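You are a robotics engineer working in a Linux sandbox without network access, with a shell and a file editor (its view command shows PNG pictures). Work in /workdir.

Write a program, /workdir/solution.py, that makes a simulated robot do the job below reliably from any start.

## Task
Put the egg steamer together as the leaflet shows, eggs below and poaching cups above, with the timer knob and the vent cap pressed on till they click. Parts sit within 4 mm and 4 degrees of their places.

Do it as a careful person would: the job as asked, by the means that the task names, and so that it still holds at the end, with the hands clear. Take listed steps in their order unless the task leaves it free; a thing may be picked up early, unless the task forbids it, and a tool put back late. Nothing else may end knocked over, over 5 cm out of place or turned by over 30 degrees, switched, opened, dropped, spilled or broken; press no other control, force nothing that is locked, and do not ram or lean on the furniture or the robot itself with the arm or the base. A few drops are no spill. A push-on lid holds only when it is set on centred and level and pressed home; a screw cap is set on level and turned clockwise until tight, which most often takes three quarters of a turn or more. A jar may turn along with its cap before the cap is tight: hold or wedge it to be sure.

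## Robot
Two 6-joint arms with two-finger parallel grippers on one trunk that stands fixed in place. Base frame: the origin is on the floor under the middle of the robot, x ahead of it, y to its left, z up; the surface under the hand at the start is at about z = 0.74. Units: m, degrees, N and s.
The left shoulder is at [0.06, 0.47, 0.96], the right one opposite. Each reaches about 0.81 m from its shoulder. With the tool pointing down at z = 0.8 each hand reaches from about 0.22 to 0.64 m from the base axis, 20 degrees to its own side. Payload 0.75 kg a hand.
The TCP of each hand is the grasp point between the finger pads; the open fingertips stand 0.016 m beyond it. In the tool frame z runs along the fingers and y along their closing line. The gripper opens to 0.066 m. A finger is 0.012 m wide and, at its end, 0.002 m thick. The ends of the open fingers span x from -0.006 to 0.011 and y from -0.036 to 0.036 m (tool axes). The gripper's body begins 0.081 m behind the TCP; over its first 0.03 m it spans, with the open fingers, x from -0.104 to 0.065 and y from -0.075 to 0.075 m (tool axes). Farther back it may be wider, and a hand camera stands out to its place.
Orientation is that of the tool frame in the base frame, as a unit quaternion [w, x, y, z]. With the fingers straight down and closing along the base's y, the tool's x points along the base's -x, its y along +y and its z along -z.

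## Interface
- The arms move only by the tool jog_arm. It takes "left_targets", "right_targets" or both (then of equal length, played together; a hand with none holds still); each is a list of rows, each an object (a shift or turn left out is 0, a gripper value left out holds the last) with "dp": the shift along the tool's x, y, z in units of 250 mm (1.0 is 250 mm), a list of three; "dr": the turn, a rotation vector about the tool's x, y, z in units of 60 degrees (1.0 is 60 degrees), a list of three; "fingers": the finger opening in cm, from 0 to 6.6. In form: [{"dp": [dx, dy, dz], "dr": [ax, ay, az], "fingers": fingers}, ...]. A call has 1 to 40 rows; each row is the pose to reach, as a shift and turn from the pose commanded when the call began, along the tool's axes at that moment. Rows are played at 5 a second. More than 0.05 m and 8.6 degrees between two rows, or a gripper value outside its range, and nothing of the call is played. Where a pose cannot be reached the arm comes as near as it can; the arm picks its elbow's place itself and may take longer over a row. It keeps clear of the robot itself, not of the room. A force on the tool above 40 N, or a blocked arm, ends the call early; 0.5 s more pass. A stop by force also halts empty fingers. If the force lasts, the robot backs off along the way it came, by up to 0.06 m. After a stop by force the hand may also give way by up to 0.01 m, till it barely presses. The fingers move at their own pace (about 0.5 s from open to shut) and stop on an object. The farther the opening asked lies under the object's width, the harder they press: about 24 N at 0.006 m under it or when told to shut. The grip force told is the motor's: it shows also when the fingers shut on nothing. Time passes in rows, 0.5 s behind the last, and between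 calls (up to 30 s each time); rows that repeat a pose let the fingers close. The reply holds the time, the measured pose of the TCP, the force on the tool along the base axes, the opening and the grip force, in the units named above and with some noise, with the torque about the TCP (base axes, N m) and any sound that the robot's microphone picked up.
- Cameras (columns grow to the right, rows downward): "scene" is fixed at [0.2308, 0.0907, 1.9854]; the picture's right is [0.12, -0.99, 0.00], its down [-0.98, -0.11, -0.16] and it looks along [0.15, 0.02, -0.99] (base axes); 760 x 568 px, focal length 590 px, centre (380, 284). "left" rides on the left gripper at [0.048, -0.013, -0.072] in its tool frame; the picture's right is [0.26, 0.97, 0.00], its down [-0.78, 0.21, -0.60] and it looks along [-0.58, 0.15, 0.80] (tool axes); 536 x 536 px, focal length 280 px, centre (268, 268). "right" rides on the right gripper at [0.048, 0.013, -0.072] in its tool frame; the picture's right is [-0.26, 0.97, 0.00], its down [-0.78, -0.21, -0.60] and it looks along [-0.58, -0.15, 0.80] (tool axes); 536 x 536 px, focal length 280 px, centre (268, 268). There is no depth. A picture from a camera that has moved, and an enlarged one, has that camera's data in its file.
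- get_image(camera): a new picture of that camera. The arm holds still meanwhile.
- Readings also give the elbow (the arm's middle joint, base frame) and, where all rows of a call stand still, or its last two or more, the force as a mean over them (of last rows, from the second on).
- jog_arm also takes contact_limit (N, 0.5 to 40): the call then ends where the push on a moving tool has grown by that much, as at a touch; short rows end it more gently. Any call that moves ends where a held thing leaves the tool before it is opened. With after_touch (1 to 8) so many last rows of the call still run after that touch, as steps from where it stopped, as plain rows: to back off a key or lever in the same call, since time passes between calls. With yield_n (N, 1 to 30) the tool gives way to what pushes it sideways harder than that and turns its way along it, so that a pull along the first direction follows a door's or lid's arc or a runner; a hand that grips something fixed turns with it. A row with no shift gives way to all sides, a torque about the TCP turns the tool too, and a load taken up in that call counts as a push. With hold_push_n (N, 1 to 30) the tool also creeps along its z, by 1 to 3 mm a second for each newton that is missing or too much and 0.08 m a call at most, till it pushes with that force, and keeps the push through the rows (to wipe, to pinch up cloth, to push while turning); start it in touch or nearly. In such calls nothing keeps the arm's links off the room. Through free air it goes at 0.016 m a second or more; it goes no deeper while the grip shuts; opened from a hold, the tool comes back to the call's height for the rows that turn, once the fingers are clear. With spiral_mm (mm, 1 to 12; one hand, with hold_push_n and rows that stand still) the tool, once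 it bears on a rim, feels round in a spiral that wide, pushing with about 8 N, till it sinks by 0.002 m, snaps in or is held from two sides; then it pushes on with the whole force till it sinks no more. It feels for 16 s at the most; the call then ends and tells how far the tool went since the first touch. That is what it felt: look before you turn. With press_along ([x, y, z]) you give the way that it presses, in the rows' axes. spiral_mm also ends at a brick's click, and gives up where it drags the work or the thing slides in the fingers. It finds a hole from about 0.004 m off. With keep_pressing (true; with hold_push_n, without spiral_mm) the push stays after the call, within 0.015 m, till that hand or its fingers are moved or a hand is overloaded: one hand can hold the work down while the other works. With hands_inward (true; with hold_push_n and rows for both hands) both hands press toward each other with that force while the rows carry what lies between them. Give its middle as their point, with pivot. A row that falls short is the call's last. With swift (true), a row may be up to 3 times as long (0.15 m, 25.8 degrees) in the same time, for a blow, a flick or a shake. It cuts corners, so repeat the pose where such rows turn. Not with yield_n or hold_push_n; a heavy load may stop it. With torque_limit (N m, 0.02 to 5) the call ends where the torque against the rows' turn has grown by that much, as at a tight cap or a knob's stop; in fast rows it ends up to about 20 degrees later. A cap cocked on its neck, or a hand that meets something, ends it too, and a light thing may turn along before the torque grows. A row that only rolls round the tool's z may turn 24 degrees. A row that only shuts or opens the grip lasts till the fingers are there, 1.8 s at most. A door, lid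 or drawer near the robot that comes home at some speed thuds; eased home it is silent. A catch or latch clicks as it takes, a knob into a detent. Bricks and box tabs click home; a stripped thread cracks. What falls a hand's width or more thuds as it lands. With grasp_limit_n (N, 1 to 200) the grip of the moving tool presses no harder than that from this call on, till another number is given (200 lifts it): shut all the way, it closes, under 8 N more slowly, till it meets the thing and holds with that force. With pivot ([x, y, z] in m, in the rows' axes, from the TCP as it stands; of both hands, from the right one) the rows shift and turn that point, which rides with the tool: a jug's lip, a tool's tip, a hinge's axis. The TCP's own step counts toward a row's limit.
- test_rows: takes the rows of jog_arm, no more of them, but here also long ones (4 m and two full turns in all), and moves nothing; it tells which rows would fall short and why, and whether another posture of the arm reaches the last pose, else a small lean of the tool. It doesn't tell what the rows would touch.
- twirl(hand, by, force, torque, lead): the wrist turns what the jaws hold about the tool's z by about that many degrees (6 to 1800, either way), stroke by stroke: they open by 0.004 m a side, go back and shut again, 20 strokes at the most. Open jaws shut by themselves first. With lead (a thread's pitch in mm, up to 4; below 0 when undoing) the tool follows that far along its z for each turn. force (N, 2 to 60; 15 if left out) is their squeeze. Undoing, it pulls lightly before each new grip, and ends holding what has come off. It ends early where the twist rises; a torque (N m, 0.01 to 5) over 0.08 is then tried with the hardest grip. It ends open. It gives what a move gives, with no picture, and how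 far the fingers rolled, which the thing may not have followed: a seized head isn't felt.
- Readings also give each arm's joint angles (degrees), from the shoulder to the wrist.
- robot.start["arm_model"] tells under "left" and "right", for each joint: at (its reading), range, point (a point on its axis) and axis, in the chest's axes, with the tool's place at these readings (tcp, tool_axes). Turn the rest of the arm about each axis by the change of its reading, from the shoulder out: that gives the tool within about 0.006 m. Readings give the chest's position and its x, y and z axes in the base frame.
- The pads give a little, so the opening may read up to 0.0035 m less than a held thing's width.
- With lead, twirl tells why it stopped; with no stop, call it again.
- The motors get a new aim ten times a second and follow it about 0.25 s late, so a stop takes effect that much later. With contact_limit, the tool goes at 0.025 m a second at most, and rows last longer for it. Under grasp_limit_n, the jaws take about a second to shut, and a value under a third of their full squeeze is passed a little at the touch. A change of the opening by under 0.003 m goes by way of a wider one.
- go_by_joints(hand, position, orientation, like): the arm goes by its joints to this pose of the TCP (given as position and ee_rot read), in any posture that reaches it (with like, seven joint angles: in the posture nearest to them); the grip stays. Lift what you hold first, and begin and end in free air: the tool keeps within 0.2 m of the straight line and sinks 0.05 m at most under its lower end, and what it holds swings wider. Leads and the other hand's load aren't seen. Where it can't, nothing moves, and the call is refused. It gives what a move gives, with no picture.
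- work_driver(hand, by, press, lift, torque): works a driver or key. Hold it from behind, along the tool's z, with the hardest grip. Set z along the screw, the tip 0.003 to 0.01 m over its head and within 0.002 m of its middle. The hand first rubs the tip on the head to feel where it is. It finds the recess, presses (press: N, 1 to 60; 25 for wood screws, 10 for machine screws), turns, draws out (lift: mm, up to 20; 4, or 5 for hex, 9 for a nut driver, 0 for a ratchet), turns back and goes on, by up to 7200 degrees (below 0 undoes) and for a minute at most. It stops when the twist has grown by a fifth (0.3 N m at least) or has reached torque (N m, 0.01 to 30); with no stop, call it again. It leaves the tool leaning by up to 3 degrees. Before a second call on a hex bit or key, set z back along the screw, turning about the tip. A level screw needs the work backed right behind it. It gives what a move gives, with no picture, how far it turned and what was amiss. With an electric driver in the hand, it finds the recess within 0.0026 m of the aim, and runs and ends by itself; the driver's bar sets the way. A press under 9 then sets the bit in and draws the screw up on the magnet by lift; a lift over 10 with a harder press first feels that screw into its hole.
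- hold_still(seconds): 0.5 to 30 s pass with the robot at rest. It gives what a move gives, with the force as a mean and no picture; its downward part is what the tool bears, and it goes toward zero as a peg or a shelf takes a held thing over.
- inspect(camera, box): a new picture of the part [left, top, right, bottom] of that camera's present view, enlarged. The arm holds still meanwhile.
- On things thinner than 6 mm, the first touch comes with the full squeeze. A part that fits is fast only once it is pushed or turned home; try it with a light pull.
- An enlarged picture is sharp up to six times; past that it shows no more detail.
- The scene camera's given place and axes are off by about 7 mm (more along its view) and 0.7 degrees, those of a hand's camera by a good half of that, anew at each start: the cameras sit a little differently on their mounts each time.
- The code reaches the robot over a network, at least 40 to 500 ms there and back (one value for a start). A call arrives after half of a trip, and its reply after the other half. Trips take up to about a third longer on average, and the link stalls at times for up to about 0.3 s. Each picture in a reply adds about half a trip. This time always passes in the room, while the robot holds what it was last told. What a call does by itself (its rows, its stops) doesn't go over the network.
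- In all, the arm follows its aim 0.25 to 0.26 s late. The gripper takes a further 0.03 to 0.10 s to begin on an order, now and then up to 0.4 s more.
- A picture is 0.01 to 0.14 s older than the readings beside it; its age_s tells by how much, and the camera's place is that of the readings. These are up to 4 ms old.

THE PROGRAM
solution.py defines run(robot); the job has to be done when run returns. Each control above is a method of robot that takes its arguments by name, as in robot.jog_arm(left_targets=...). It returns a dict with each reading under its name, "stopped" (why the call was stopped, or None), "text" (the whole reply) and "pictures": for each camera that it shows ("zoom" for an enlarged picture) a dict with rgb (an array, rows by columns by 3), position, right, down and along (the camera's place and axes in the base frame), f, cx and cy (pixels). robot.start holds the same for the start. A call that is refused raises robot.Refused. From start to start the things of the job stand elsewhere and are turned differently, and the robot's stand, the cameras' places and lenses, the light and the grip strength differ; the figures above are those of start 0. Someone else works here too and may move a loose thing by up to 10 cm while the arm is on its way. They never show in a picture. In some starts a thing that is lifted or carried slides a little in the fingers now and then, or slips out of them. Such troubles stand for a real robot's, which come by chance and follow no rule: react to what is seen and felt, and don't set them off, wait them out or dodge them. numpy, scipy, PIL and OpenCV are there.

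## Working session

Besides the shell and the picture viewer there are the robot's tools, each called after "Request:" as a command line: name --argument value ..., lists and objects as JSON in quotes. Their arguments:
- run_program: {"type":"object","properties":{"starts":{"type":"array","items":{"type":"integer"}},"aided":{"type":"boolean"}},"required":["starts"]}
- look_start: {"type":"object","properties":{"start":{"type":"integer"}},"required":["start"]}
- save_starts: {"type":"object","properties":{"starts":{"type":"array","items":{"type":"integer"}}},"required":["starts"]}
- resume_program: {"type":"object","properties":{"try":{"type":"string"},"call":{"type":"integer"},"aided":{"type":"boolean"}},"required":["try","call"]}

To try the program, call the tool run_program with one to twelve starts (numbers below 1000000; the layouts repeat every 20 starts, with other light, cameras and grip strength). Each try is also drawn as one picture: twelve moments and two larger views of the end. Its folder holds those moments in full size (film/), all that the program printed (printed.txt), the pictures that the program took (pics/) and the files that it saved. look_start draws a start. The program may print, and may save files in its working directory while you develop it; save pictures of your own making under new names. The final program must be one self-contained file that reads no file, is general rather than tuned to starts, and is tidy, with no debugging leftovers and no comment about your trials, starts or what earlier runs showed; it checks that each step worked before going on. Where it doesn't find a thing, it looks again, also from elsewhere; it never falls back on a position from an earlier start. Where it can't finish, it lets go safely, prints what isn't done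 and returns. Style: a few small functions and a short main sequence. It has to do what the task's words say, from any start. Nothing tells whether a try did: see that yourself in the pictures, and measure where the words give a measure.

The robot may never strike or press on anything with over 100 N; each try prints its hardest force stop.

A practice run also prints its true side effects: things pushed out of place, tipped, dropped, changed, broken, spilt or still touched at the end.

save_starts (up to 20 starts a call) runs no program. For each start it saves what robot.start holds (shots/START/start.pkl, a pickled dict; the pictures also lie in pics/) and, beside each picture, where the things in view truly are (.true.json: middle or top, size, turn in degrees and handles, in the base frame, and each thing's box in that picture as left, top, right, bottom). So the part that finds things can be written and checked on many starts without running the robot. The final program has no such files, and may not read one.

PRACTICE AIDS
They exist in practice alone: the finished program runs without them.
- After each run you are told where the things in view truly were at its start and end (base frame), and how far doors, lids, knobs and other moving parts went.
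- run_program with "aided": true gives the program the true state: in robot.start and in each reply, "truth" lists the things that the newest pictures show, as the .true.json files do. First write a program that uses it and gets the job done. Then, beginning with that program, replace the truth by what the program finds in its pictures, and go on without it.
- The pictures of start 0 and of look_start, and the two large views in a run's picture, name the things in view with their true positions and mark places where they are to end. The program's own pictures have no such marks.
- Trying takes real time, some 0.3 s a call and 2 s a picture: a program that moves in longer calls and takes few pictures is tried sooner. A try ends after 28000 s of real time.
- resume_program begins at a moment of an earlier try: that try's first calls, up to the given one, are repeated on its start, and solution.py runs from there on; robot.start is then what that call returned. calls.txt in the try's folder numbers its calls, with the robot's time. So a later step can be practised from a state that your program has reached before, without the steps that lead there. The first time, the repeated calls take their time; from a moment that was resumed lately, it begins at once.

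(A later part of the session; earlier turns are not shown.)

View /workdir/tmp/a.png

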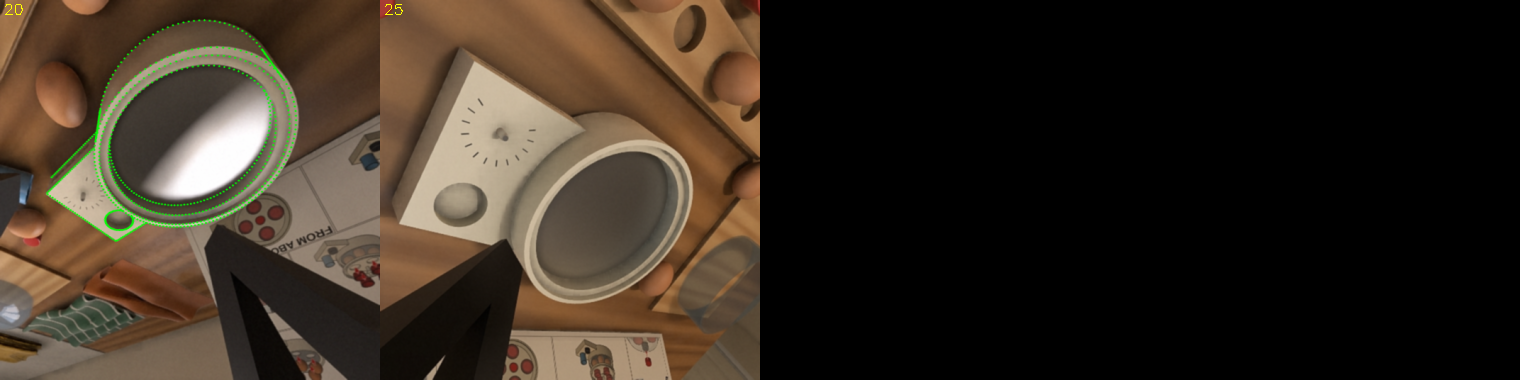

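```bash
cd /workdir && ls -la . dev tmp && wc -l dev/*.py
```

```text
.:
total 92
drwxr-xr-x  8 agent agent  4096 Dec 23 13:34 .
drwxr-xr-x 22 root  root   4096 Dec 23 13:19 ..
drwxr-xr-x  2 agent agent  4096 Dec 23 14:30 dev
drwxr-xr-x  2 agent agent  4096 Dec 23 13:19 pics
drwxr-xr-x 24 agent agent  4096 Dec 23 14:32 runs
drwxr-xr-x 22 agent agent  4096 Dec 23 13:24 shots
-rw-r--r--  1 agent agent 49737 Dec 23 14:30 solution.py
drwxr-xr-x  3 agent agent  4096 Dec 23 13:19 start0
drwxr-xr-x  2 agent agent  4096 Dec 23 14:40 tmp

dev:
total 100
drwxr-xr-x 2 agent agent  4096 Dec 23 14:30 .
drwxr-xr-x 8 agent agent  4096 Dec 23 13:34 ..
-rw-r--r-- 1 agent agent  2523 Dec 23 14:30 a_math.py
-rw-r--r-- 1 agent agent  6752 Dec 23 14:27 b_shape.py
-rw-r--r-- 1 agent agent  5506 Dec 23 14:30 c_parts.py
-rw-r--r-- 1 agent agent  9726 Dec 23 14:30 d_vision.py
-rw-r--r-- 1 agent agent 12139 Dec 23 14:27 e_arm.py
-rw-r--r-- 1 agent agent  3364 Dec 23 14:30 f_room.py
-rw-r--r-- 1 agent agent  6608 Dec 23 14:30 g_sight.py
-rw-r--r-- 1 agent agent  1569 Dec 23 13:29 x1.py
-rw-r--r-- 1 agent agent  1839 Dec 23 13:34 x2.py
-rw-r--r-- 1 agent agent  1163 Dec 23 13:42 x3.py
-rw-r--r-- 1 agent agent  5973 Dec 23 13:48 x4.py
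-rw-r--r-- 1 agent agent  1111 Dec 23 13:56 x5.py
-rw-r--r-- 1 agent agent   968 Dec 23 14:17 x6.py
-rw-r--r-- 1 agent agent  3119 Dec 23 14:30 x7.py
-rw-r--r-- 1 agent agent  3268 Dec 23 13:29 x_lib.py

tmp:
total 15396
drwxr-xr-x 2 agent agent    4096 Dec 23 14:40 .
drwxr-xr-x 8 agent agent    4096 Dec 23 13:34 ..
-rw-r--r-- 1 agent agent  398721 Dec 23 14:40 a.png
-rw-r--r-- 1 agent agent     536 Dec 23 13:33 an1.py
-rw-r--r-- 1 agent agent     526 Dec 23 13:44 an2.py
-rw-r--r-- 1 agent agent     981 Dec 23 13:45 an3.py
-rw-r--r-- 1 agent agent 1996173 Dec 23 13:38 b.png
-rw-r--r-- 1 agent agent    5157 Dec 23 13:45 b_shape_old.py
-rw-r--r-- 1 agent agent     547 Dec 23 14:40 c1.py
-rw-r--r-- 1 agent agent     814 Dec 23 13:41 cal10.py
-rw-r--r-- 1 agent agent    1925 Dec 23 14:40 data.py
-rw-r--r-- 1 agent agent     267 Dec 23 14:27 ed.py
-rw-r--r-- 1 agent agent     996 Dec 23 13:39 f1.py
-rw-r--r-- 1 agent agent    1819 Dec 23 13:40 f2.py
-rw-r--r-- 1 agent agent    2477 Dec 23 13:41 f3.py
-rw-r--r-- 1 agent agent    1249 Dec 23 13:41 f4.py
-rw-r--r-- 1 agent agent    1063 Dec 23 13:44 f5.py
-rw-r--r-- 1 agent agent    4185 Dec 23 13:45 f6.py
-rw-r--r-- 1 agent agent     930 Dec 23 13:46 f7.py
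-rw-r--r-- 1 agent agent    5888 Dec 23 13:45 fitlib.py
-rw-r--r-- 1 agent agent    1250 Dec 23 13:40 kin.py
-rw-r--r-- 1 agent agent   46618 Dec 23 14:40 lib.py
-rw-r--r-- 1 agent agent     371 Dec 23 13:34 load.py
-rw-r--r-- 1 agent agent 2627333 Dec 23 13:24 m0.png
-rw-r--r-- 1 agent agent 2454339 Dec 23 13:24 m12.png
-rw-r--r-- 1 agent agent 2415099 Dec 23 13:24 m16.png
-rw-r--r-- 1 agent agent 2527802 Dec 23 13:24 m4.png
-rw-r--r-- 1 agent agent 2583242 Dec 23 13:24 m8.png
-rw-r--r-- 1 agent agent     791 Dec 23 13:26 mont.py
-rw-r--r-- 1 agent agent       0 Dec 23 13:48 o.txt
-rw-r--r-- 1 agent agent  559537 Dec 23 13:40 poses1.pkl
-rw-r--r-- 1 agent agent     889 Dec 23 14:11 q1.py
-rw-r--r-- 1 agent agent    1118 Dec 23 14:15 q2.py
-rw-r--r-- 1 agent agent    1583 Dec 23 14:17 q3.py
-rw-r--r-- 1 agent agent     608 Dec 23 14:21 q4.py
-rw-r--r-- 1 agent agent    1028 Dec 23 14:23 r1.py
-rw-r--r-- 1 agent agent     602 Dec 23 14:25 r2.py
-rw-r--r-- 1 agent agent    1572 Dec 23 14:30 r3.py
-rw-r--r-- 1 agent agent     628 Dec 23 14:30 r4.py
-rw-r--r-- 1 agent agent     746 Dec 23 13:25 truth.py
  104 dev/a_math.py
  157 dev/b_shape.py
  109 dev/c_parts.py
  192 dev/d_vision.py
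  244 dev/e_arm.py
   81 dev/f_room.py
  133 dev/g_sight.py
   31 dev/x1.py
   31 dev/x2.py
   21 dev/x3.py
   74 dev/x4.py
   22 dev/x5.py
   15 dev/x6.py
   46 dev/x7.py
   56 dev/x_lib.py
 1316 total
```

```bash
cd /workdir && cat dev/a_math.py dev/b_shape.py dev/c_parts.py
```

```text
"""Assembles the egg steamer in the leaflet's order. Lengths are in mm, angles in degrees."""
import functools
import itertools

import cv2
import numpy as np
from scipy.linalg import block_diag
from scipy.optimize import least_squares
from scipy.spatial import ConvexHull
from scipy.spatial.transform import Rotation

# ---------------------------------------------------------------- poses

UP = np.array([0.0, 0.0, 1.0])
norm = np.linalg.norm


def unit(v):
    return v / np.maximum(norm(v, axis=-1, keepdims=True), 1e-9)


def turn(vector):
    """Pose that turns about a rotation vector."""
    pose = np.eye(4)
    pose[:3, :3] = cv2.Rodrigues(np.radians(np.asarray(vector, float)))[0]
    return pose


def shift(*vector):
    pose = np.eye(4)
    pose[:3, 3] = np.ravel(vector)
    return pose


def rot_y(angle):
    return turn([0, angle, 0])


def rot_z(angle):
    return turn([0, 0, angle])


def inv(pose):
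    back = np.eye(4)
    back[:3, :3] = pose[:3, :3].T
    back[:3, 3] = -pose[:3, 3] @ pose[:3, :3]
    return back


def apply(pose, points):
    return np.asarray(points) @ pose[:3, :3].T + pose[:3, 3]


def from_twist(twist):
    """Pose from a shift (first three) and a rotation vector (last three)."""
    return shift(twist[:3]) @ turn(twist[3:])


def to_twist(pose):
    return np.r_[pose[:3, 3], Rotation.from_matrix(pose[:3, :3]).as_rotvec(degrees=True)]


def between(a, b, share):
    step = to_twist(inv(a) @ b)
    return a @ from_twist(step * share)


def angle_between(a, b):
    return np.degrees(np.arctan2(norm(np.cross(a, b)), np.dot(a, b)))


def swing(a, b):
    """Shortest turn that takes direction a to direction b."""
    return turn(unit(np.cross(a, b) + [1e-8, 0, 0]) * angle_between(a, b))


def heading(v):
    return np.degrees(np.arctan2(v[1], v[0]))


def polar(radius, angle, z=0.0):
    a = np.radians(angle)
    return np.stack(np.broadcast_arrays(radius * np.cos(a), radius * np.sin(a), z), -1)


def tilt(pose):
    return angle_between(pose[:3, 2], UP)


def circle(radius, count, z=0.0):
    return polar(radius, np.arange(count) * 360 / count, z)


def subdivided(corners, pitch):
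    """A polyline with points put in so that no coordinate steps by more than pitch."""
    corners = np.array(corners, float)
    pieces = [np.linspace(a, b, int(np.max(np.abs(b - a) / pitch)) + 2)[1:] for a, b in zip(corners, corners[1:])]
    return np.vstack([corners[:1], *pieces])


def eased(count):
    return (1 - np.cos(np.pi * np.arange(1, count + 1) / count)) / 2


# ---------------------------------------------------------------- shapes

class Lathe:
    """Solid of revolution from a closed (radius, height) outline, kept as a distance table."""
    CELL = 0.2
    PAD = 25.0

    def __init__(self, outline, at=(0, 0)):
        outline = np.array(outline, float)
        self.at = np.array(at, float)
        self.low = np.array([0.0, outline[:, 1].min() - self.PAD])
        self.high = outline.max(0) + self.PAD
        columns, rows = ((self.high - self.low) / self.CELL).astype(int) + 2
        solid = np.zeros((rows, columns), np.uint8)
        cv2.fillPoly(solid, [np.int32((outline - self.low) / self.CELL * 16)], 1, shift=4)
        self.table = self.CELL * (cv2.distanceTransform(1 - solid, cv2.DIST_L2, 0)
                                  - cv2.distanceTransform(solid, cv2.DIST_L2, 0) + solid)
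        pitch = max(7, outline[:, 0].max() / 5)
        corners = cv2.approxPolyDP(np.float32(outline), 0.3, True)[:, 0]
        self.skin = np.vstack([circle(r, int(2 * np.pi * r / pitch) + 1, z) + [*at, 0]
                               for r, z in subdivided([*corners, corners[0]], 1.5 * pitch)[1:]])

    def __call__(self, p):
        r, z = np.hypot(p[..., 0] - self.at[0], p[..., 1] - self.at[1]), p[..., 2]
        near_r, near_z = np.minimum(r, self.high[0]), np.clip(z, self.low[1], self.high[1])
        row = ((near_z - self.low[1]) / self.CELL + 0.5).astype(int)
        column = (near_r / self.CELL + 0.5).astype(int)
        return self.table[row, column] + np.hypot(r - near_r, z - near_z)


class Block:
    """Convex solid through rectangular sections (z, x0, x1, y0, y1)."""

    def __init__(self, sections, pitch=50):
        corners = [(x, y, z) for z, x0, x1, y0, y1 in sections for x in (x0, x1) for y in (y0, y1)]
        self.planes = np.unique(ConvexHull(corners).equations.round(4), axis=0)
        self.skin = np.vstack([subdivided([(x0, y0, z), (x1, y0, z), (x1, y1, z), (x0, y1, z), (x0, y0, z)], pitch)[1:]
                               for z, x0, x1, y0, y1 in subdivided(sections, pitch)])

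    def __call__(self, p):
        return (p @ self.planes[:, :3].T + self.planes[:, 3]).max(-1)


def box(xs, ys, zs, pitch=50):
    return Block([(z, *xs, *ys) for z in zs], pitch)


def rod(radius, bottom, top, at=(0, 0)):
    return Lathe([(0, bottom), (radius, bottom), (radius, top), (0, top)], at)


# An edge maps the eye's place to rows of: point, tangent, outward direction, colour cue.
# The cue weighs the step in log RGB from the outer to the inner side; it has to come out positive.

ANY = (0, 0, 0)
LIGHTER = (6, 6, 6)
REDDER = (5, -5, 0)
BLUER = (-8, 0, 8)
GREYER = (-16, 0, 16)


def edge_rows(points, tangents, outward, cue):
    return np.hstack(np.broadcast_arrays(points, tangents, outward, np.array(cue, float)))


def rim(radius, z, cue, out=(1, 0), at=(0, 0)):
    """A level circle; out is its outward direction as (radial, vertical)."""
    angles = np.linspace(0, 360, int(14 * np.sqrt(round(radius))), endpoint=False)
    rows = edge_rows(polar(radius, angles, z) + [at[0], at[1], 0], polar(1, angles + 90),
                     polar(out[0], angles, out[1]), cue)
    return lambda eye: rows


def hole(radius, z, cue, at=(0, 0)):
    return rim(radius, z, cue, (-1, 0), at)


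def line(a, b, cue=ANY, out=UP):
    a, b = np.array(a, float), np.array(b, float)
    count = int(3 * np.sqrt(round(norm(b - a)))) + 1
    rows = edge_rows(a + (np.arange(count)[:, None] + 0.5) / count * (b - a), unit(b - a), out, cue)
    return lambda eye: rows


def flanks(radius, bottom, top, cue, at=(0, 0)):
    """The two contour lines of an upright cylinder."""
    centre = np.array([at[0], at[1], 0.0])

    def edge(eye):
        eye = eye - centre
        if norm(eye[:2]) < 1.02 * radius:
            return np.empty((0, 12))
        angles = heading(eye) + np.degrees(np.arccos(radius / norm(eye[:2]))) * np.array([1, -1])
        return np.vstack([line(centre + polar(radius, a, bottom), centre + polar(radius, a, top),
                               cue, polar(1, a))(eye) for a in angles])
    return edge


def contour(profile, cue, count=120):
    """The outline of a convex solid of revolution."""
    profile = np.array(profile, float)
    cloud = polar(profile[:, :1], np.arange(0, 360, 4), profile[:, 1:]).reshape(-1, 3)
    middle = cloud.mean(0)

    def edge(eye):
        rays = (cloud - eye) @ swing(UP, middle - eye)[:3, :3]
        flat = np.float32(1000 * rays[:, :2] / np.maximum(rays[:, 2:], 1))
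        order = cv2.convexHull(flat, returnPoints=False).ravel()
        order = np.r_[order, order[0]]
        run = np.r_[0, np.cumsum(norm(np.diff(flat[order], axis=0), axis=1))]

        def along(offset):
            stations = (np.arange(count) + offset) % count / count * run[-1]
            return np.stack([np.interp(stations, run, c) for c in cloud[order].T], -1)
        points = along(0)
        return edge_rows(points, unit(unit(along(0.7) - eye) - unit(along(-0.7) - eye)),
                         unit(points - middle), cue)
    return edge


class Shape:
    def __init__(self, solids, edges=(), cuts=(), clear=False):
        self.solids, self.edges, self.cuts, self.clear = solids, edges, cuts, clear
        self.skin = np.vstack([solid.skin for solid in solids])
        self.centre = (self.skin.min(0) + self.skin.max(0)) / 2
        self.radius = norm(self.skin - self.centre, axis=1).max()

    def distance(self, points):
        gap = self.solids[0](points)
        for solid in self.solids[1:]:
            gap = np.minimum(gap, solid(points))
        for cut in self.cuts:
            gap = np.maximum(gap, -cut(points))
        return gap

    def outline(self, eye):
        return np.vstack([edge(eye) for edge in self.edges])

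    def hides(self, points, eye, margin=-0.3):
        """Which of the points this solid hides from the eye."""
        rays, towards = unit(eye - points), self.centre - points
        nearest = (rays * towards).sum(1)
        half = np.sqrt(np.maximum((self.radius + 3) ** 2 - (towards ** 2).sum(1) + nearest ** 2, 0))
        run, end = np.maximum(nearest - half, 0.8), np.minimum(nearest + half, norm(eye - points, axis=1) - 15)
        hidden = np.zeros(len(points), bool)
        active = np.flatnonzero((run < end) & (not self.clear))
        for step in range(50):
            if not len(active):
                break
            gap = self.distance(points[active] + rays[active] * run[active, None])
            gap -= np.minimum(margin, 0.2 * run[active] - 0.3 - max(margin, 0))
            hidden[active] = gap < 0
            run[active] += np.maximum(gap, 0.6 + 0.02 * step)
            active = active[(gap >= 0) & (run[active] < end[active])]
        return hidden


# ---------------------------------------------------------------- the kit and the hand

TABLE = 740.0
BOARD = 10.0
WELL, SPINDLE = (128, 34), (128, -30)
RACK_HOLES = polar(49.3, 18 + 72 * np.arange(5))[:, :2]
TIER_POCKETS = polar(50, 90 * np.arange(4))[:, :2]
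HOLDER_HOLES = [(0, 66 * k) for k in range(-2, 3)]
EGG_SINK = 9.5
ARC = np.linspace(0, np.pi, 41)
EGG_PROFILE = np.c_[21.2 * np.sin(ARC) * (1 + 0.088 * np.cos(ARC)), 28.5 * (1 - np.cos(ARC))]


def frame_lines(xs, ys, z, cue):
    return ([line((x, ys[0], z), (x, ys[1], z), cue, (s, 0, 0)) for x, s in zip(xs, (-1, 1))]
            + [line((xs[0], y, z), (xs[1], y, z), cue, (0, s, 0)) for y, s in zip(ys, (-1, 1))])


def base_shape():
    bowl = Lathe([(0, 3), (91, 3), (91, 65), (86.3, 65), (86.3, 58), (77.7, 58), (77.7, 40.5), (0, 40.5)])
    edges = [rim(91, 65, LIGHTER), hole(86.3, 65, LIGHTER), hole(77.7, 58, ANY), rim(77.7, 40.5, ANY),
             rim(91, 3, ANY), flanks(91, 3, 65, ANY), hole(19.15, 34, LIGHTER, WELL)]
    edges += frame_lines((68, 162), (-62, 62), 34, LIGHTER)[1:] + frame_lines((68, 162), (-62, 62), 3, ANY)[1:]
    return Shape([bowl, box((80, 162), (-62, 62), (3, 34)), rod(2.7, 30, 44.2, SPINDLE)], edges,
                 [rod(19.15, 22, 40, WELL)])


def handle_edges(foot, head, top):
    return [flanks(5.8, foot, head, ANY), contour([(8.6, head), (8.6, top - 1.2), (7.4, top)], ANY, 60)]


def rack_shape():
    body = Lathe([(0, 13), (74.9, 13), (74.9, 17), (5.8, 17), (5.8, 49.4), (8.6, 49.4), (8.6, 62), (0, 62)])
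    edges = [contour([(74.9, 13), (74.9, 17)], ANY, 160)] + handle_edges(17, 49.4, 62)
    edges += [hole(16.6, z, ANY, at) for at in RACK_HOLES for z in (13, 17)]
    return Shape([body], edges, [rod(16.6, 5, 25, at) for at in RACK_HOLES])


def tier_shape():
    body = Lathe([(0, 0), (80.7, 0), (80.7, 7), (91, 7), (91, 18), (86.2, 18), (86.2, 11), (78.5, 11),
                  (78.5, 17), (5.8, 17), (5.8, 42), (8.6, 42), (8.6, 56), (0, 56)])
    edges = [rim(91, 18, LIGHTER), hole(86.2, 18, LIGHTER), rim(78.5, 17, LIGHTER), rim(91, 7, ANY)]
    edges += handle_edges(17, 42, 56) + [hole(21.3, 17, LIGHTER, at) for at in TIER_POCKETS]
    return Shape([body], edges, [rod(21.3, 7, 25, at) for at in TIER_POCKETS])


def ring_shape():
    edges = [rim(r, z, GREYER, (0, out)) for r in (82, 85) for z, out in ((0, -1), (60, 1))]
    return Shape([Lathe([(82, 0), (85, 0), (85, 60), (82, 60)])], edges + [flanks(85, 0, 60, GREYER)], clear=True)


def lid_shape():
    def dome(radius, top):
        return [(radius, 0), *np.c_[radius * np.cos(ARC[:19]), 30.3 + (top - 30.3) * np.sin(ARC[:19])]]
    body = Lathe(dome(85, 68) + [(15.7, 67), (15.7, 85), (6.2, 85), (6.2, 93), (0, 93), (0, 64)] + dome(82, 64)[::-1])
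    edges = [contour(dome(85, 68), GREYER, 200), rim(81.6, 0, GREYER, (0, -1)),
             contour([(15.7, 66.8), (15.7, 85)], ANY), contour([(6.2, 85), (6.2, 92), (5.2, 93)], ANY, 40)]
    return Shape([body], edges, clear=True)


def vessel_shape(foot, lip, height, cue):
    body = Lathe([(0, 0), (foot, 0), (lip, height), (lip - 1.5, height), (foot - 1.5, 2), (0, 2)])
    return Shape([body], [contour([(foot, 0), (lip, height)], cue, 150), rim(lip, height, LIGHTER),
                          hole(lip - 1.5, height, LIGHTER), rim(foot - 1.6, 2, ANY)])


def button_shape(radius, height, cue):
    profile = [(radius, 0), (radius, height - 1.2), (radius - 1.2, height)]
    return Shape([Lathe([(0, 0), *profile, (0, height)])], [contour(profile, cue)])


def tray_shape():
    edges = frame_lines((-31, 31), (-165, 165), 22, ANY) + frame_lines((-100, 31), (-272.5, 165.5), BOARD, ANY)
    return Shape([box((-31, 31), (-165, 165), (0, 22)), box((-100, 31), (-272.5, 165.5), (0, BOARD))],
                 edges + [hole(16.6, 22, LIGHTER, at) for at in HOLDER_HOLES],
                 [rod(16.6, BOARD, 30, at) for at in HOLDER_HOLES])


SHAPES = {
    "base": base_shape(), "rack": rack_shape(), "tier": tier_shape(), "ring": ring_shape(), "lid": lid_shape(),
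    "beaker": vessel_shape(18, 20, 60, BLUER), "cup": vessel_shape(19.7, 24, 30, REDDER),
    "knob": button_shape(17.2, 20, ANY), "cap": button_shape(14, 16, REDDER),
    "egg": Shape([Lathe(EGG_PROFILE)], [contour(EGG_PROFILE, ANY)]), "tray": tray_shape(),
    "board": Shape([box((-194, 194), (-99, 99), (0, BOARD))], frame_lines((-194, 194), (-99, 99), BOARD, LIGHTER)),
    "leaflet": Shape([Block([(0, 0, 300, -700, 700), (400, 100, 300, -700, 700)], 700)], clear=True),
}
MIDDLE = {"base": 50, "rack": 20, "tier": 17, "ring": 30, "lid": 45, "beaker": 30, "cup": 15, "knob": 10,
          "cap": 8, "egg": 28, "tray": 15, "board": 10, "leaflet": 0}

FINGER_TIP = 15.5
FINGER_SLANT = 0.085
FINGER_SECTIONS = ((FINGER_TIP, -2.3, 8.2, 2), (-40, -22.5, 20, 24), (-54, -28, 28, 26.5), (-73, -21, 21, 26.5))
HAND_BOXES = (((-26, 26), (-78, 78), (-105, -71)), ((26, 67), (-26, 26), (-93, -68)),
              ((-114, -60), (-24, 24), (-140, -88)), ((-60, 22), (-20, 20), (-140, -100)),
              ((-44, 44), (-37, 37), (-215, -138)))
LINK_SHAPE = Shape([box((-32, 32), (-38, 38), (-30, 330), 40)])


@functools.cache
def fingers_shape(opening):
    return Shape([Block([(z, x0, x1, side * (opening / 2 + FINGER_SLANT * (FINGER_TIP - z)), side * (opening / 2 + back))
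                         for z, x0, x1, back in FINGER_SECTIONS], 7) for side in (-1, 1)])


@functools.cache
def hand_shape(opening):
    return Shape(fingers_shape(opening).solids + [box(*spans, 15) for spans in HAND_BOXES])
```

```bash
cd /workdir && cat dev/d_vision.py dev/g_sight.py
```

```text
# ---------------------------------------------------------------- fitting shapes to pictures

class View:
    """A picture with its camera. blockers are (shape, pose) pairs that may stand in the way."""

    def __init__(self, picture):
        left, _, right = np.linalg.svd(np.c_[picture["right"], picture["down"], picture["along"]])
        self.told = shift(1000 * np.array(picture["position"]))
        self.told[:3, :3] = left @ right
        self.pose = self.told
        self.focal = picture["f"]
        self.centre = np.array([picture["cx"], picture["cy"]]) - 0.5
        self.rgb = cv2.GaussianBlur(np.float32(picture["rgb"]), (0, 0), 0.8) + 8
        self.size = np.array(self.rgb.shape[1::-1])
        self.blockers = []
        self.slack = np.eye(3) * 1e-4  # covariance of the camera's place

    def project(self, points):
        local = apply(inv(self.pose), points)
        return self.centre + self.focal * local[..., :2] / np.maximum(local[..., 2:], 1)

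    def ray(self, pixel):
        return self.pose[:3, :3] @ np.r_[(pixel - self.centre) / self.focal, 1]

    def on_level(self, pixel, z):
        ray = self.ray(pixel)
        return self.pose[:3, 3] + ray * (z - self.pose[2, 3]) / ray[2]

    def scale(self, point):
        """Pixels per mm at a point."""
        return self.focal / max(apply(inv(self.pose), point)[2], 20)

    def holds(self, pixels, border=3):
        return ((pixels > border) & (pixels < self.size - 1 - border)).all(-1)

    def colours(self, pixels):
        pixels = np.float32(pixels)
        return cv2.remap(self.rgb, pixels[..., 0], pixels[..., 1], cv2.INTER_LINEAR,
                         borderMode=cv2.BORDER_REPLICATE)

    def visible(self, shape, pose, others=()):
        """The edge rows of a shape that neither it nor the blockers nor these other things hide."""
        eye = apply(inv(pose), self.pose[:3, 3])
        rows = shape.outline(eye)
        rows = rows[self.holds(self.project(apply(pose, rows[:, :3])))]
        rows = rows[~shape.hides(rows[:, :3], eye)]
        for other, place in self.blockers + [(thing.shape, thing.pose) for thing in others]:
            into = inv(place) @ pose
            start, end = apply(into, [shape.centre, eye]) - other.centre
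            share = np.clip(start @ (start - end) / norm(start - end) ** 2, 0, 1)
            if not other.clear and norm(start + share * (end - start)) < shape.radius + other.radius:
                rows = rows[~other.hides(apply(into, rows[:, :3]), apply(into, eye), 1.0)]
        return rows

    def normals(self, rows, pose):
        """Pixels and outward picture normals of edge rows."""
        points = apply(pose, rows[:, :3])
        pixels = self.project(points)
        tangents = unit(self.project(points + 0.05 * rows[:, 3:6] @ pose[:3, :3].T) - pixels)
        outward = self.project(points + 0.05 * rows[:, 6:9] @ pose[:3, :3].T) - pixels
        normals = tangents[:, ::-1] * [1, -1]
        return pixels, normals * np.where((normals * outward).sum(1) < 0, -1, 1)[:, None]

    def match(self, rows, pose, reach):
        """For each edge row: its normal, the offset of the likeliest edge, and that edge's weight."""
        pixels, normals = self.normals(rows, pose)
        steps = np.arange(-reach - 3, reach + 4)
        probes = pixels[:, None] + normals[:, None] * steps[:, None]
        aside = normals[:, None, ::-1] * [1, -1]
        profile = sum(self.colours(probes + k * aside) for k in (-1.7, 0, 1.7)) / 3
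        root, log = 10 * np.sqrt(profile), np.log(profile)
        slope = norm(root[:, 3:-1] - root[:, 1:-3], axis=2)
        strength = edge_strength(slope, log[:, :-4] - log[:, 4:], rows[:, None, 9:12])
        before, here, after = slope[:, :-2], slope[:, 1:-1], slope[:, 2:]
        strength = np.where((here > before) & (here >= after), strength[:, 1:-1], 0)
        offsets = steps[3:-3] + 0.5 * (before - after) / np.minimum(before - 2 * here + after, -1e-6)
        best = np.arange(len(rows)), (strength * np.exp(-(steps[3:-3] / reach) ** 2)).argmax(1)
        return normals, np.clip(offsets[best], -reach - 1, reach + 1), strength[best]

    def jacobian(self, points, normals, pivot):
        """Motion along the normals for a shift and a turn (about pivot) of the points."""
        local = apply(inv(self.pose), points)
        pull = np.c_[normals, -(normals * local[:, :2]).sum(1) / local[:, 2]] * self.focal / local[:, 2:]
        pull = pull @ self.pose[:3, :3].T
        return np.c_[pull, np.radians(np.cross(points - pivot, pull))]


def edge_strength(slope, step, cue):
    agrees = np.where(np.any(cue, axis=-1), np.clip((step * cue).sum(-1), 0, 1), 1)
    return agrees * slope / (slope + 5)


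def moved(pose, twist, pivot):
    return shift(pivot + twist[:3]) @ turn(twist[3:]) @ shift(-pivot) @ pose


class Fit:
    """Fits a part's edges to views. spread is the prior's sigma: shift along and turn about x, y, z."""

    def __init__(self, kind, pose, views, spread, others=()):
        self.kind, self.shape, self.views, self.others = kind, SHAPES[kind], views, others
        self.pose = self.prior = pose
        self.spread = np.array(spread, float)
        self.drifts = np.zeros((len(views), 3))
        self.scores = np.zeros(len(views))
        self.counts = np.zeros(len(views))
        self.drift_weights = np.zeros((len(views), 3, 3))

    @property
    def middle(self):
        return apply(self.pose, [0, 0, MIDDLE[self.kind]])

    @property
    def score(self):
        return np.average(self.scores, weights=self.counts + 1e-6)

    def departure(self):
        before = apply(self.prior, [0, 0, MIDDLE[self.kind]])
        return np.r_[self.middle - before, to_twist(self.pose @ inv(self.prior))[3:]]

    def step(self, outlines, reach):
        """One Gauss-Newton step for the pose and for each view's drift."""
        sights = [0.004 * (self.middle - view.pose[:3, 3]) * (len(self.views) > 1) for view in self.views]
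        normal = block_diag(np.diag(1 / self.spread ** 2),
                            *[np.linalg.inv(view.slack + np.outer(s, s)) for view, s in zip(self.views, sights)])
        pull = -normal @ np.r_[self.departure(), self.drifts.ravel()]
        for i, (view, rows) in enumerate(zip(self.views, outlines)):
            slots = np.r_[0:6, 6 + 3 * i:9 + 3 * i]
            self.counts[i], self.scores[i] = len(rows), 0
            if len(rows) >= 8:
                pose = shift(self.drifts[i]) @ self.pose
                normals, offsets, strength = view.match(rows, pose, reach)
                noise = np.hypot(0.5, 0.1 * view.scale(self.middle))
                self.scores[i] = np.sum(strength * np.exp(-0.5 * (offsets / noise) ** 2)) / (len(rows) + 10)
                weights = strength / (1 + (offsets / max(0.4 * reach, 1.5 * noise)) ** 2) ** 2 / noise ** 2
                rates = view.jacobian(apply(pose, rows[:, :3]), normals, self.middle)
                rates = np.c_[rates, rates[:, :3]]
                normal[np.ix_(slots, slots)] += rates.T @ (rates * weights[:, None])
                pull[slots] += rates.T @ (weights * offsets)
            self.drift_weights[i] = normal[np.ix_(slots[6:], slots[6:])]
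        normal[:6, :6] += 0.004 * np.eye(6)
        change = np.linalg.solve(normal, pull)
        self.pose = moved(self.pose, change[:6], self.middle)
        self.drifts += change[6:].reshape(-1, 3)

    def refine(self, *reaches):
        for reach in reaches:
            outlines = [view.visible(self.shape, self.pose, self.others) for view in self.views]
            self.step(outlines, reach)
            self.step(outlines, reach)
        return self

    def branch(self, pose):
        other = Fit(self.kind, self.prior, self.views, self.spread, self.others)
        other.pose = pose
        return other

    def slides(self, radius, count):
        """The likeliest shifts across the first view, within radius: (score, pose) pairs."""
        view = self.views[0]
        rows = view.visible(self.shape, self.pose, self.others)
        if len(rows) < 8:
            return [(0, self.pose)]
        rows = rows[::len(rows) // 110 + 1]
        pixels, normals = view.normals(rows, self.pose)
        pitch = max(1.5, radius * view.scale(self.middle) / 16)
        axis = pitch * np.arange(-16, 17)
        axis = axis[np.abs(axis) < radius * view.scale(self.middle) + pitch]
        grid = np.stack(np.meshgrid(axis, axis), -1).reshape(-1, 1, 2)
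        inner, outer = (view.colours(pixels + grid + s * (0.5 * pitch + 0.7) * normals) for s in (-1, 1))
        slope = 10 * norm(np.sqrt(inner) - np.sqrt(outer), axis=2)
        votes = edge_strength(slope, np.log(inner / outer), rows[:, 9:12]).mean(1).reshape(len(axis), -1)
        votes = np.where(votes >= cv2.dilate(votes, np.ones((3, 3))), votes, 0).ravel()
        centre, found = view.project(self.middle), []
        for best in np.argsort(-votes)[:count]:
            offset = (view.ray(centre + grid[best, 0]) - view.ray(centre)) * view.focal / view.scale(self.middle)
            ray, weights = unit(view.ray(centre + grid[best, 0])), 1 / self.spread[:3] ** 2
            offset -= ray * ((weights * ray) @ offset) / ((weights * ray) @ ray)
            found.append((votes[best], shift(offset) @ self.pose))
        return found

    def search(self, radius, count=3):
        """The best fit within radius of the present pose."""
        reach = int(np.clip(0.3 * radius * self.views[0].scale(self.middle), 4, 12))
        poses = [self.pose] + [pose for _, pose in self.slides(radius, count)]
        return best_of([self.branch(pose).refine(reach, reach // 2 + 1, 2) for pose in poses]).refine(3, 2)


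def best_of(fits):
    return max(fits, key=lambda fit: fit.score)


# ---------------------------------------------------------------- the cameras

class Eyes:
    """Takes pictures and gives them the calibrated places of their cameras."""

    def __init__(self, robot, arms):
        self.robot, self.arms = robot, {arm.side: arm for arm in arms}
        self.whole = {name: View(picture) for name, picture in robot.start["pictures"].items()}
        self.scene = self.whole["scene"].told

    def place(self, camera):
        return self.scene if camera == "scene" else self.arms[camera].tool() @ self.arms[camera].lens()

    def view(self, camera, points=None):
        """A new picture, enlarged to these points; None if they are out of sight."""
        whole, frame = self.whole[camera], None
        whole.pose = self.place(camera)
        if points is not None:
            pixels = whole.project(points)
            if whole.holds(pixels).mean() < 0.25:
                return None
            low, high = np.maximum(pixels.min(0), 0), np.minimum(pixels.max(0), whole.size)
            size = np.clip(high - low, whole.size.max() / 6, whole.size)
            corner = np.clip((low + high - size) / 2, 0, whole.size - size)
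            frame = np.r_[corner, corner + size].round().astype(int).tolist() if (size < 0.85 * whole.size).any() else None
        reply = self.robot.inspect(camera=camera, box=frame) if frame else self.robot.get_image(camera=camera)
        view = View(reply["pictures"]["zoom" if frame else camera])
        view.pose = whole.pose
        for side, arm in self.arms.items():
            view.blockers += [(fingers_shape(round(arm.opening)), arm.tool())] if side == camera else arm.bodies()
        return view


def ball(centre, radius):
    return centre + np.vstack([circle(radius * np.cos(a), 8, radius * np.sin(a)) for a in (-1, 0, 1)])


def base_misfits(arm, errors, sightings, base):
    """How far the base, as seen from each posture, lies from where it stands, in sigmas."""
    lens, misfits = arm.lens(errors), []
    centre = shift(35, 0, 50)
    for q, seen in sightings:
        expected = inv(arm.tool(q, errors) @ lens) @ base.pose @ centre
        sight = (seen @ centre)[:3, 3]
        miss = (sight - expected[:3, 3]) @ swing(UP, sight)[:3, :3]
        misfits += [miss / np.hypot(0.25, norm(sight) * np.array([0.0008, 0.0008, 0.002])),
                    to_twist(inv(expected) @ seen)[3:] / 0.12]
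    return np.concatenate(misfits)


def slopes(function, x):
    value = function(x)
    return value, np.array([(function(x + 0.01 * step) - value) / 0.01 for step in np.eye(len(x))]).T


def solve_errors(arm, sightings, base):
    """Robust least squares for the arm's errors; returns each sighting's worst misfit."""
    for _ in range(3):
        misfits, rates = slopes(lambda errors: base_misfits(arm, errors, sightings, base), arm.errors)
        weights = np.ones(len(misfits))
        for _ in range(5):
            step = np.linalg.solve(rates.T @ (rates * weights[:, None]) + np.diag(ERROR_SPREAD ** -2.0),
                                   -rates.T @ (weights * misfits) - arm.errors / ERROR_SPREAD ** 2)
            worst = np.abs(misfits + rates @ step).reshape(-1, 6).max(1)
            weights = np.repeat(1 / (1 + (worst / 3) ** 4), 6)
        arm.errors = arm.errors + step
        if np.abs(step).max() < 1:
            break
    return worst


def viewpoints(arm, base, things, count):
    """Postures as unlike as can be from which the hand's camera sees the base, in a short tour."""
    random, postures = np.random.default_rng(0), []
    marks = apply(base.pose, np.vstack([circle(91, 10, 65), [(162, 62, 34), (162, -62, 34)]]))
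    ahead = heading(base.middle - arm.foot[:3, 3])
    while len(postures) < 12 * count:
        around, steep, distance, nod, aside, roll = random.uniform([-80, 10, 170, -24, -15, -150], [80, 55, 420, -8, 15, 150])
        camera = (shift(marks.mean(0)) @ rot_z(ahead + around) @ rot_y(180 - steep) @ shift(0, 0, -distance)
                  @ rot_z(90 + roll * random.uniform()) @ turn([nod, aside, 0]))
        pose = camera @ inv(arm.mount)
        q, local = arm.postures(pose), apply(inv(camera), marks)
        if not within_limits(q) or q[2] < 32 or (np.abs(local[:, :2]) > 0.85 * local[:, 2:]).any():
            continue
        hand = apply(pose, hand_shape(OPEN).skin)
        if hand[:, 2].min() > max(thing.skin[:, 2].max() for thing in things if thing.kind != "leaflet") + 40:
            if hand[:, 0].max() < base.middle[0] + 70:
                postures.append(q)
    postures, scale = np.array(postures), np.array([12, 25, 35, 30, 25, 70])
    chosen = [np.argmin(norm((postures - postures.mean(0)) / scale, axis=1))]
    while len(chosen) < count:
        chosen.append(np.argmax(norm((postures[:, None] - postures[chosen]) / scale, axis=2).min(1)))
    tour = [chosen.pop(0)]
    while chosen:
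        chosen.sort(key=lambda k: np.abs(postures[k] - postures[tour[-1]]).max())
        tour.append(chosen.pop(0))
    return postures[tour]


def sight_base(eyes, arm, base, things, doubt):
    """The base's pose as the hand's camera sees it, or None. doubt is the pointing error to allow for."""
    camera = eyes.place(arm.side)
    radius = doubt / 57 * (norm(base.middle - camera[:3, 3]) + 130)
    view = eyes.view(arm.side, np.vstack([base.skin[::5] + offset for offset in circle(radius + 8, 4)]))
    if view is None:
        return None
    others = without(things, base)
    fit = Fit("base", base.pose, [view], [radius] * 3 + [doubt] * 3, others)
    fits = []
    for _, pose in [(0, base.pose)] + fit.slides(radius, 5):
        ends = [each[:3, 3] - camera[:3, 3] for each in (base.pose, pose)]
        turned = moved(base.pose, to_twist(swing(*ends)), camera[:3, 3])
        fits.append(fit.branch(turned).refine(*(14, 10)[:2 * (doubt > 2)], 7, 4, 2))
    fit = best_of(fits).search(6)
    return inv(camera) @ fit.pose if fit.score > 0.35 else None


def calibrate(eyes, arm, base, things):
    """Finds the arm's joint and camera errors by looking at the base from many postures."""
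    sightings, misfits = [], []
    for q in [*viewpoints(arm, base, things, 11), None]:
        if q is None:
            park(arm, things)
        else:
            travel(arm, q, things)
        seen = sight_base(eyes, arm, base, things, (9, 7, 4, 2)[min(len(sightings), 3)])
        if seen is not None:
            sightings.append((arm.joints, seen))
            misfits = solve_errors(arm, sightings, base)
    if np.sum(np.less(misfits, 4)) < 8:
        raise Setback(f"the {arm.side} hand's camera does not see the base where it should")
```

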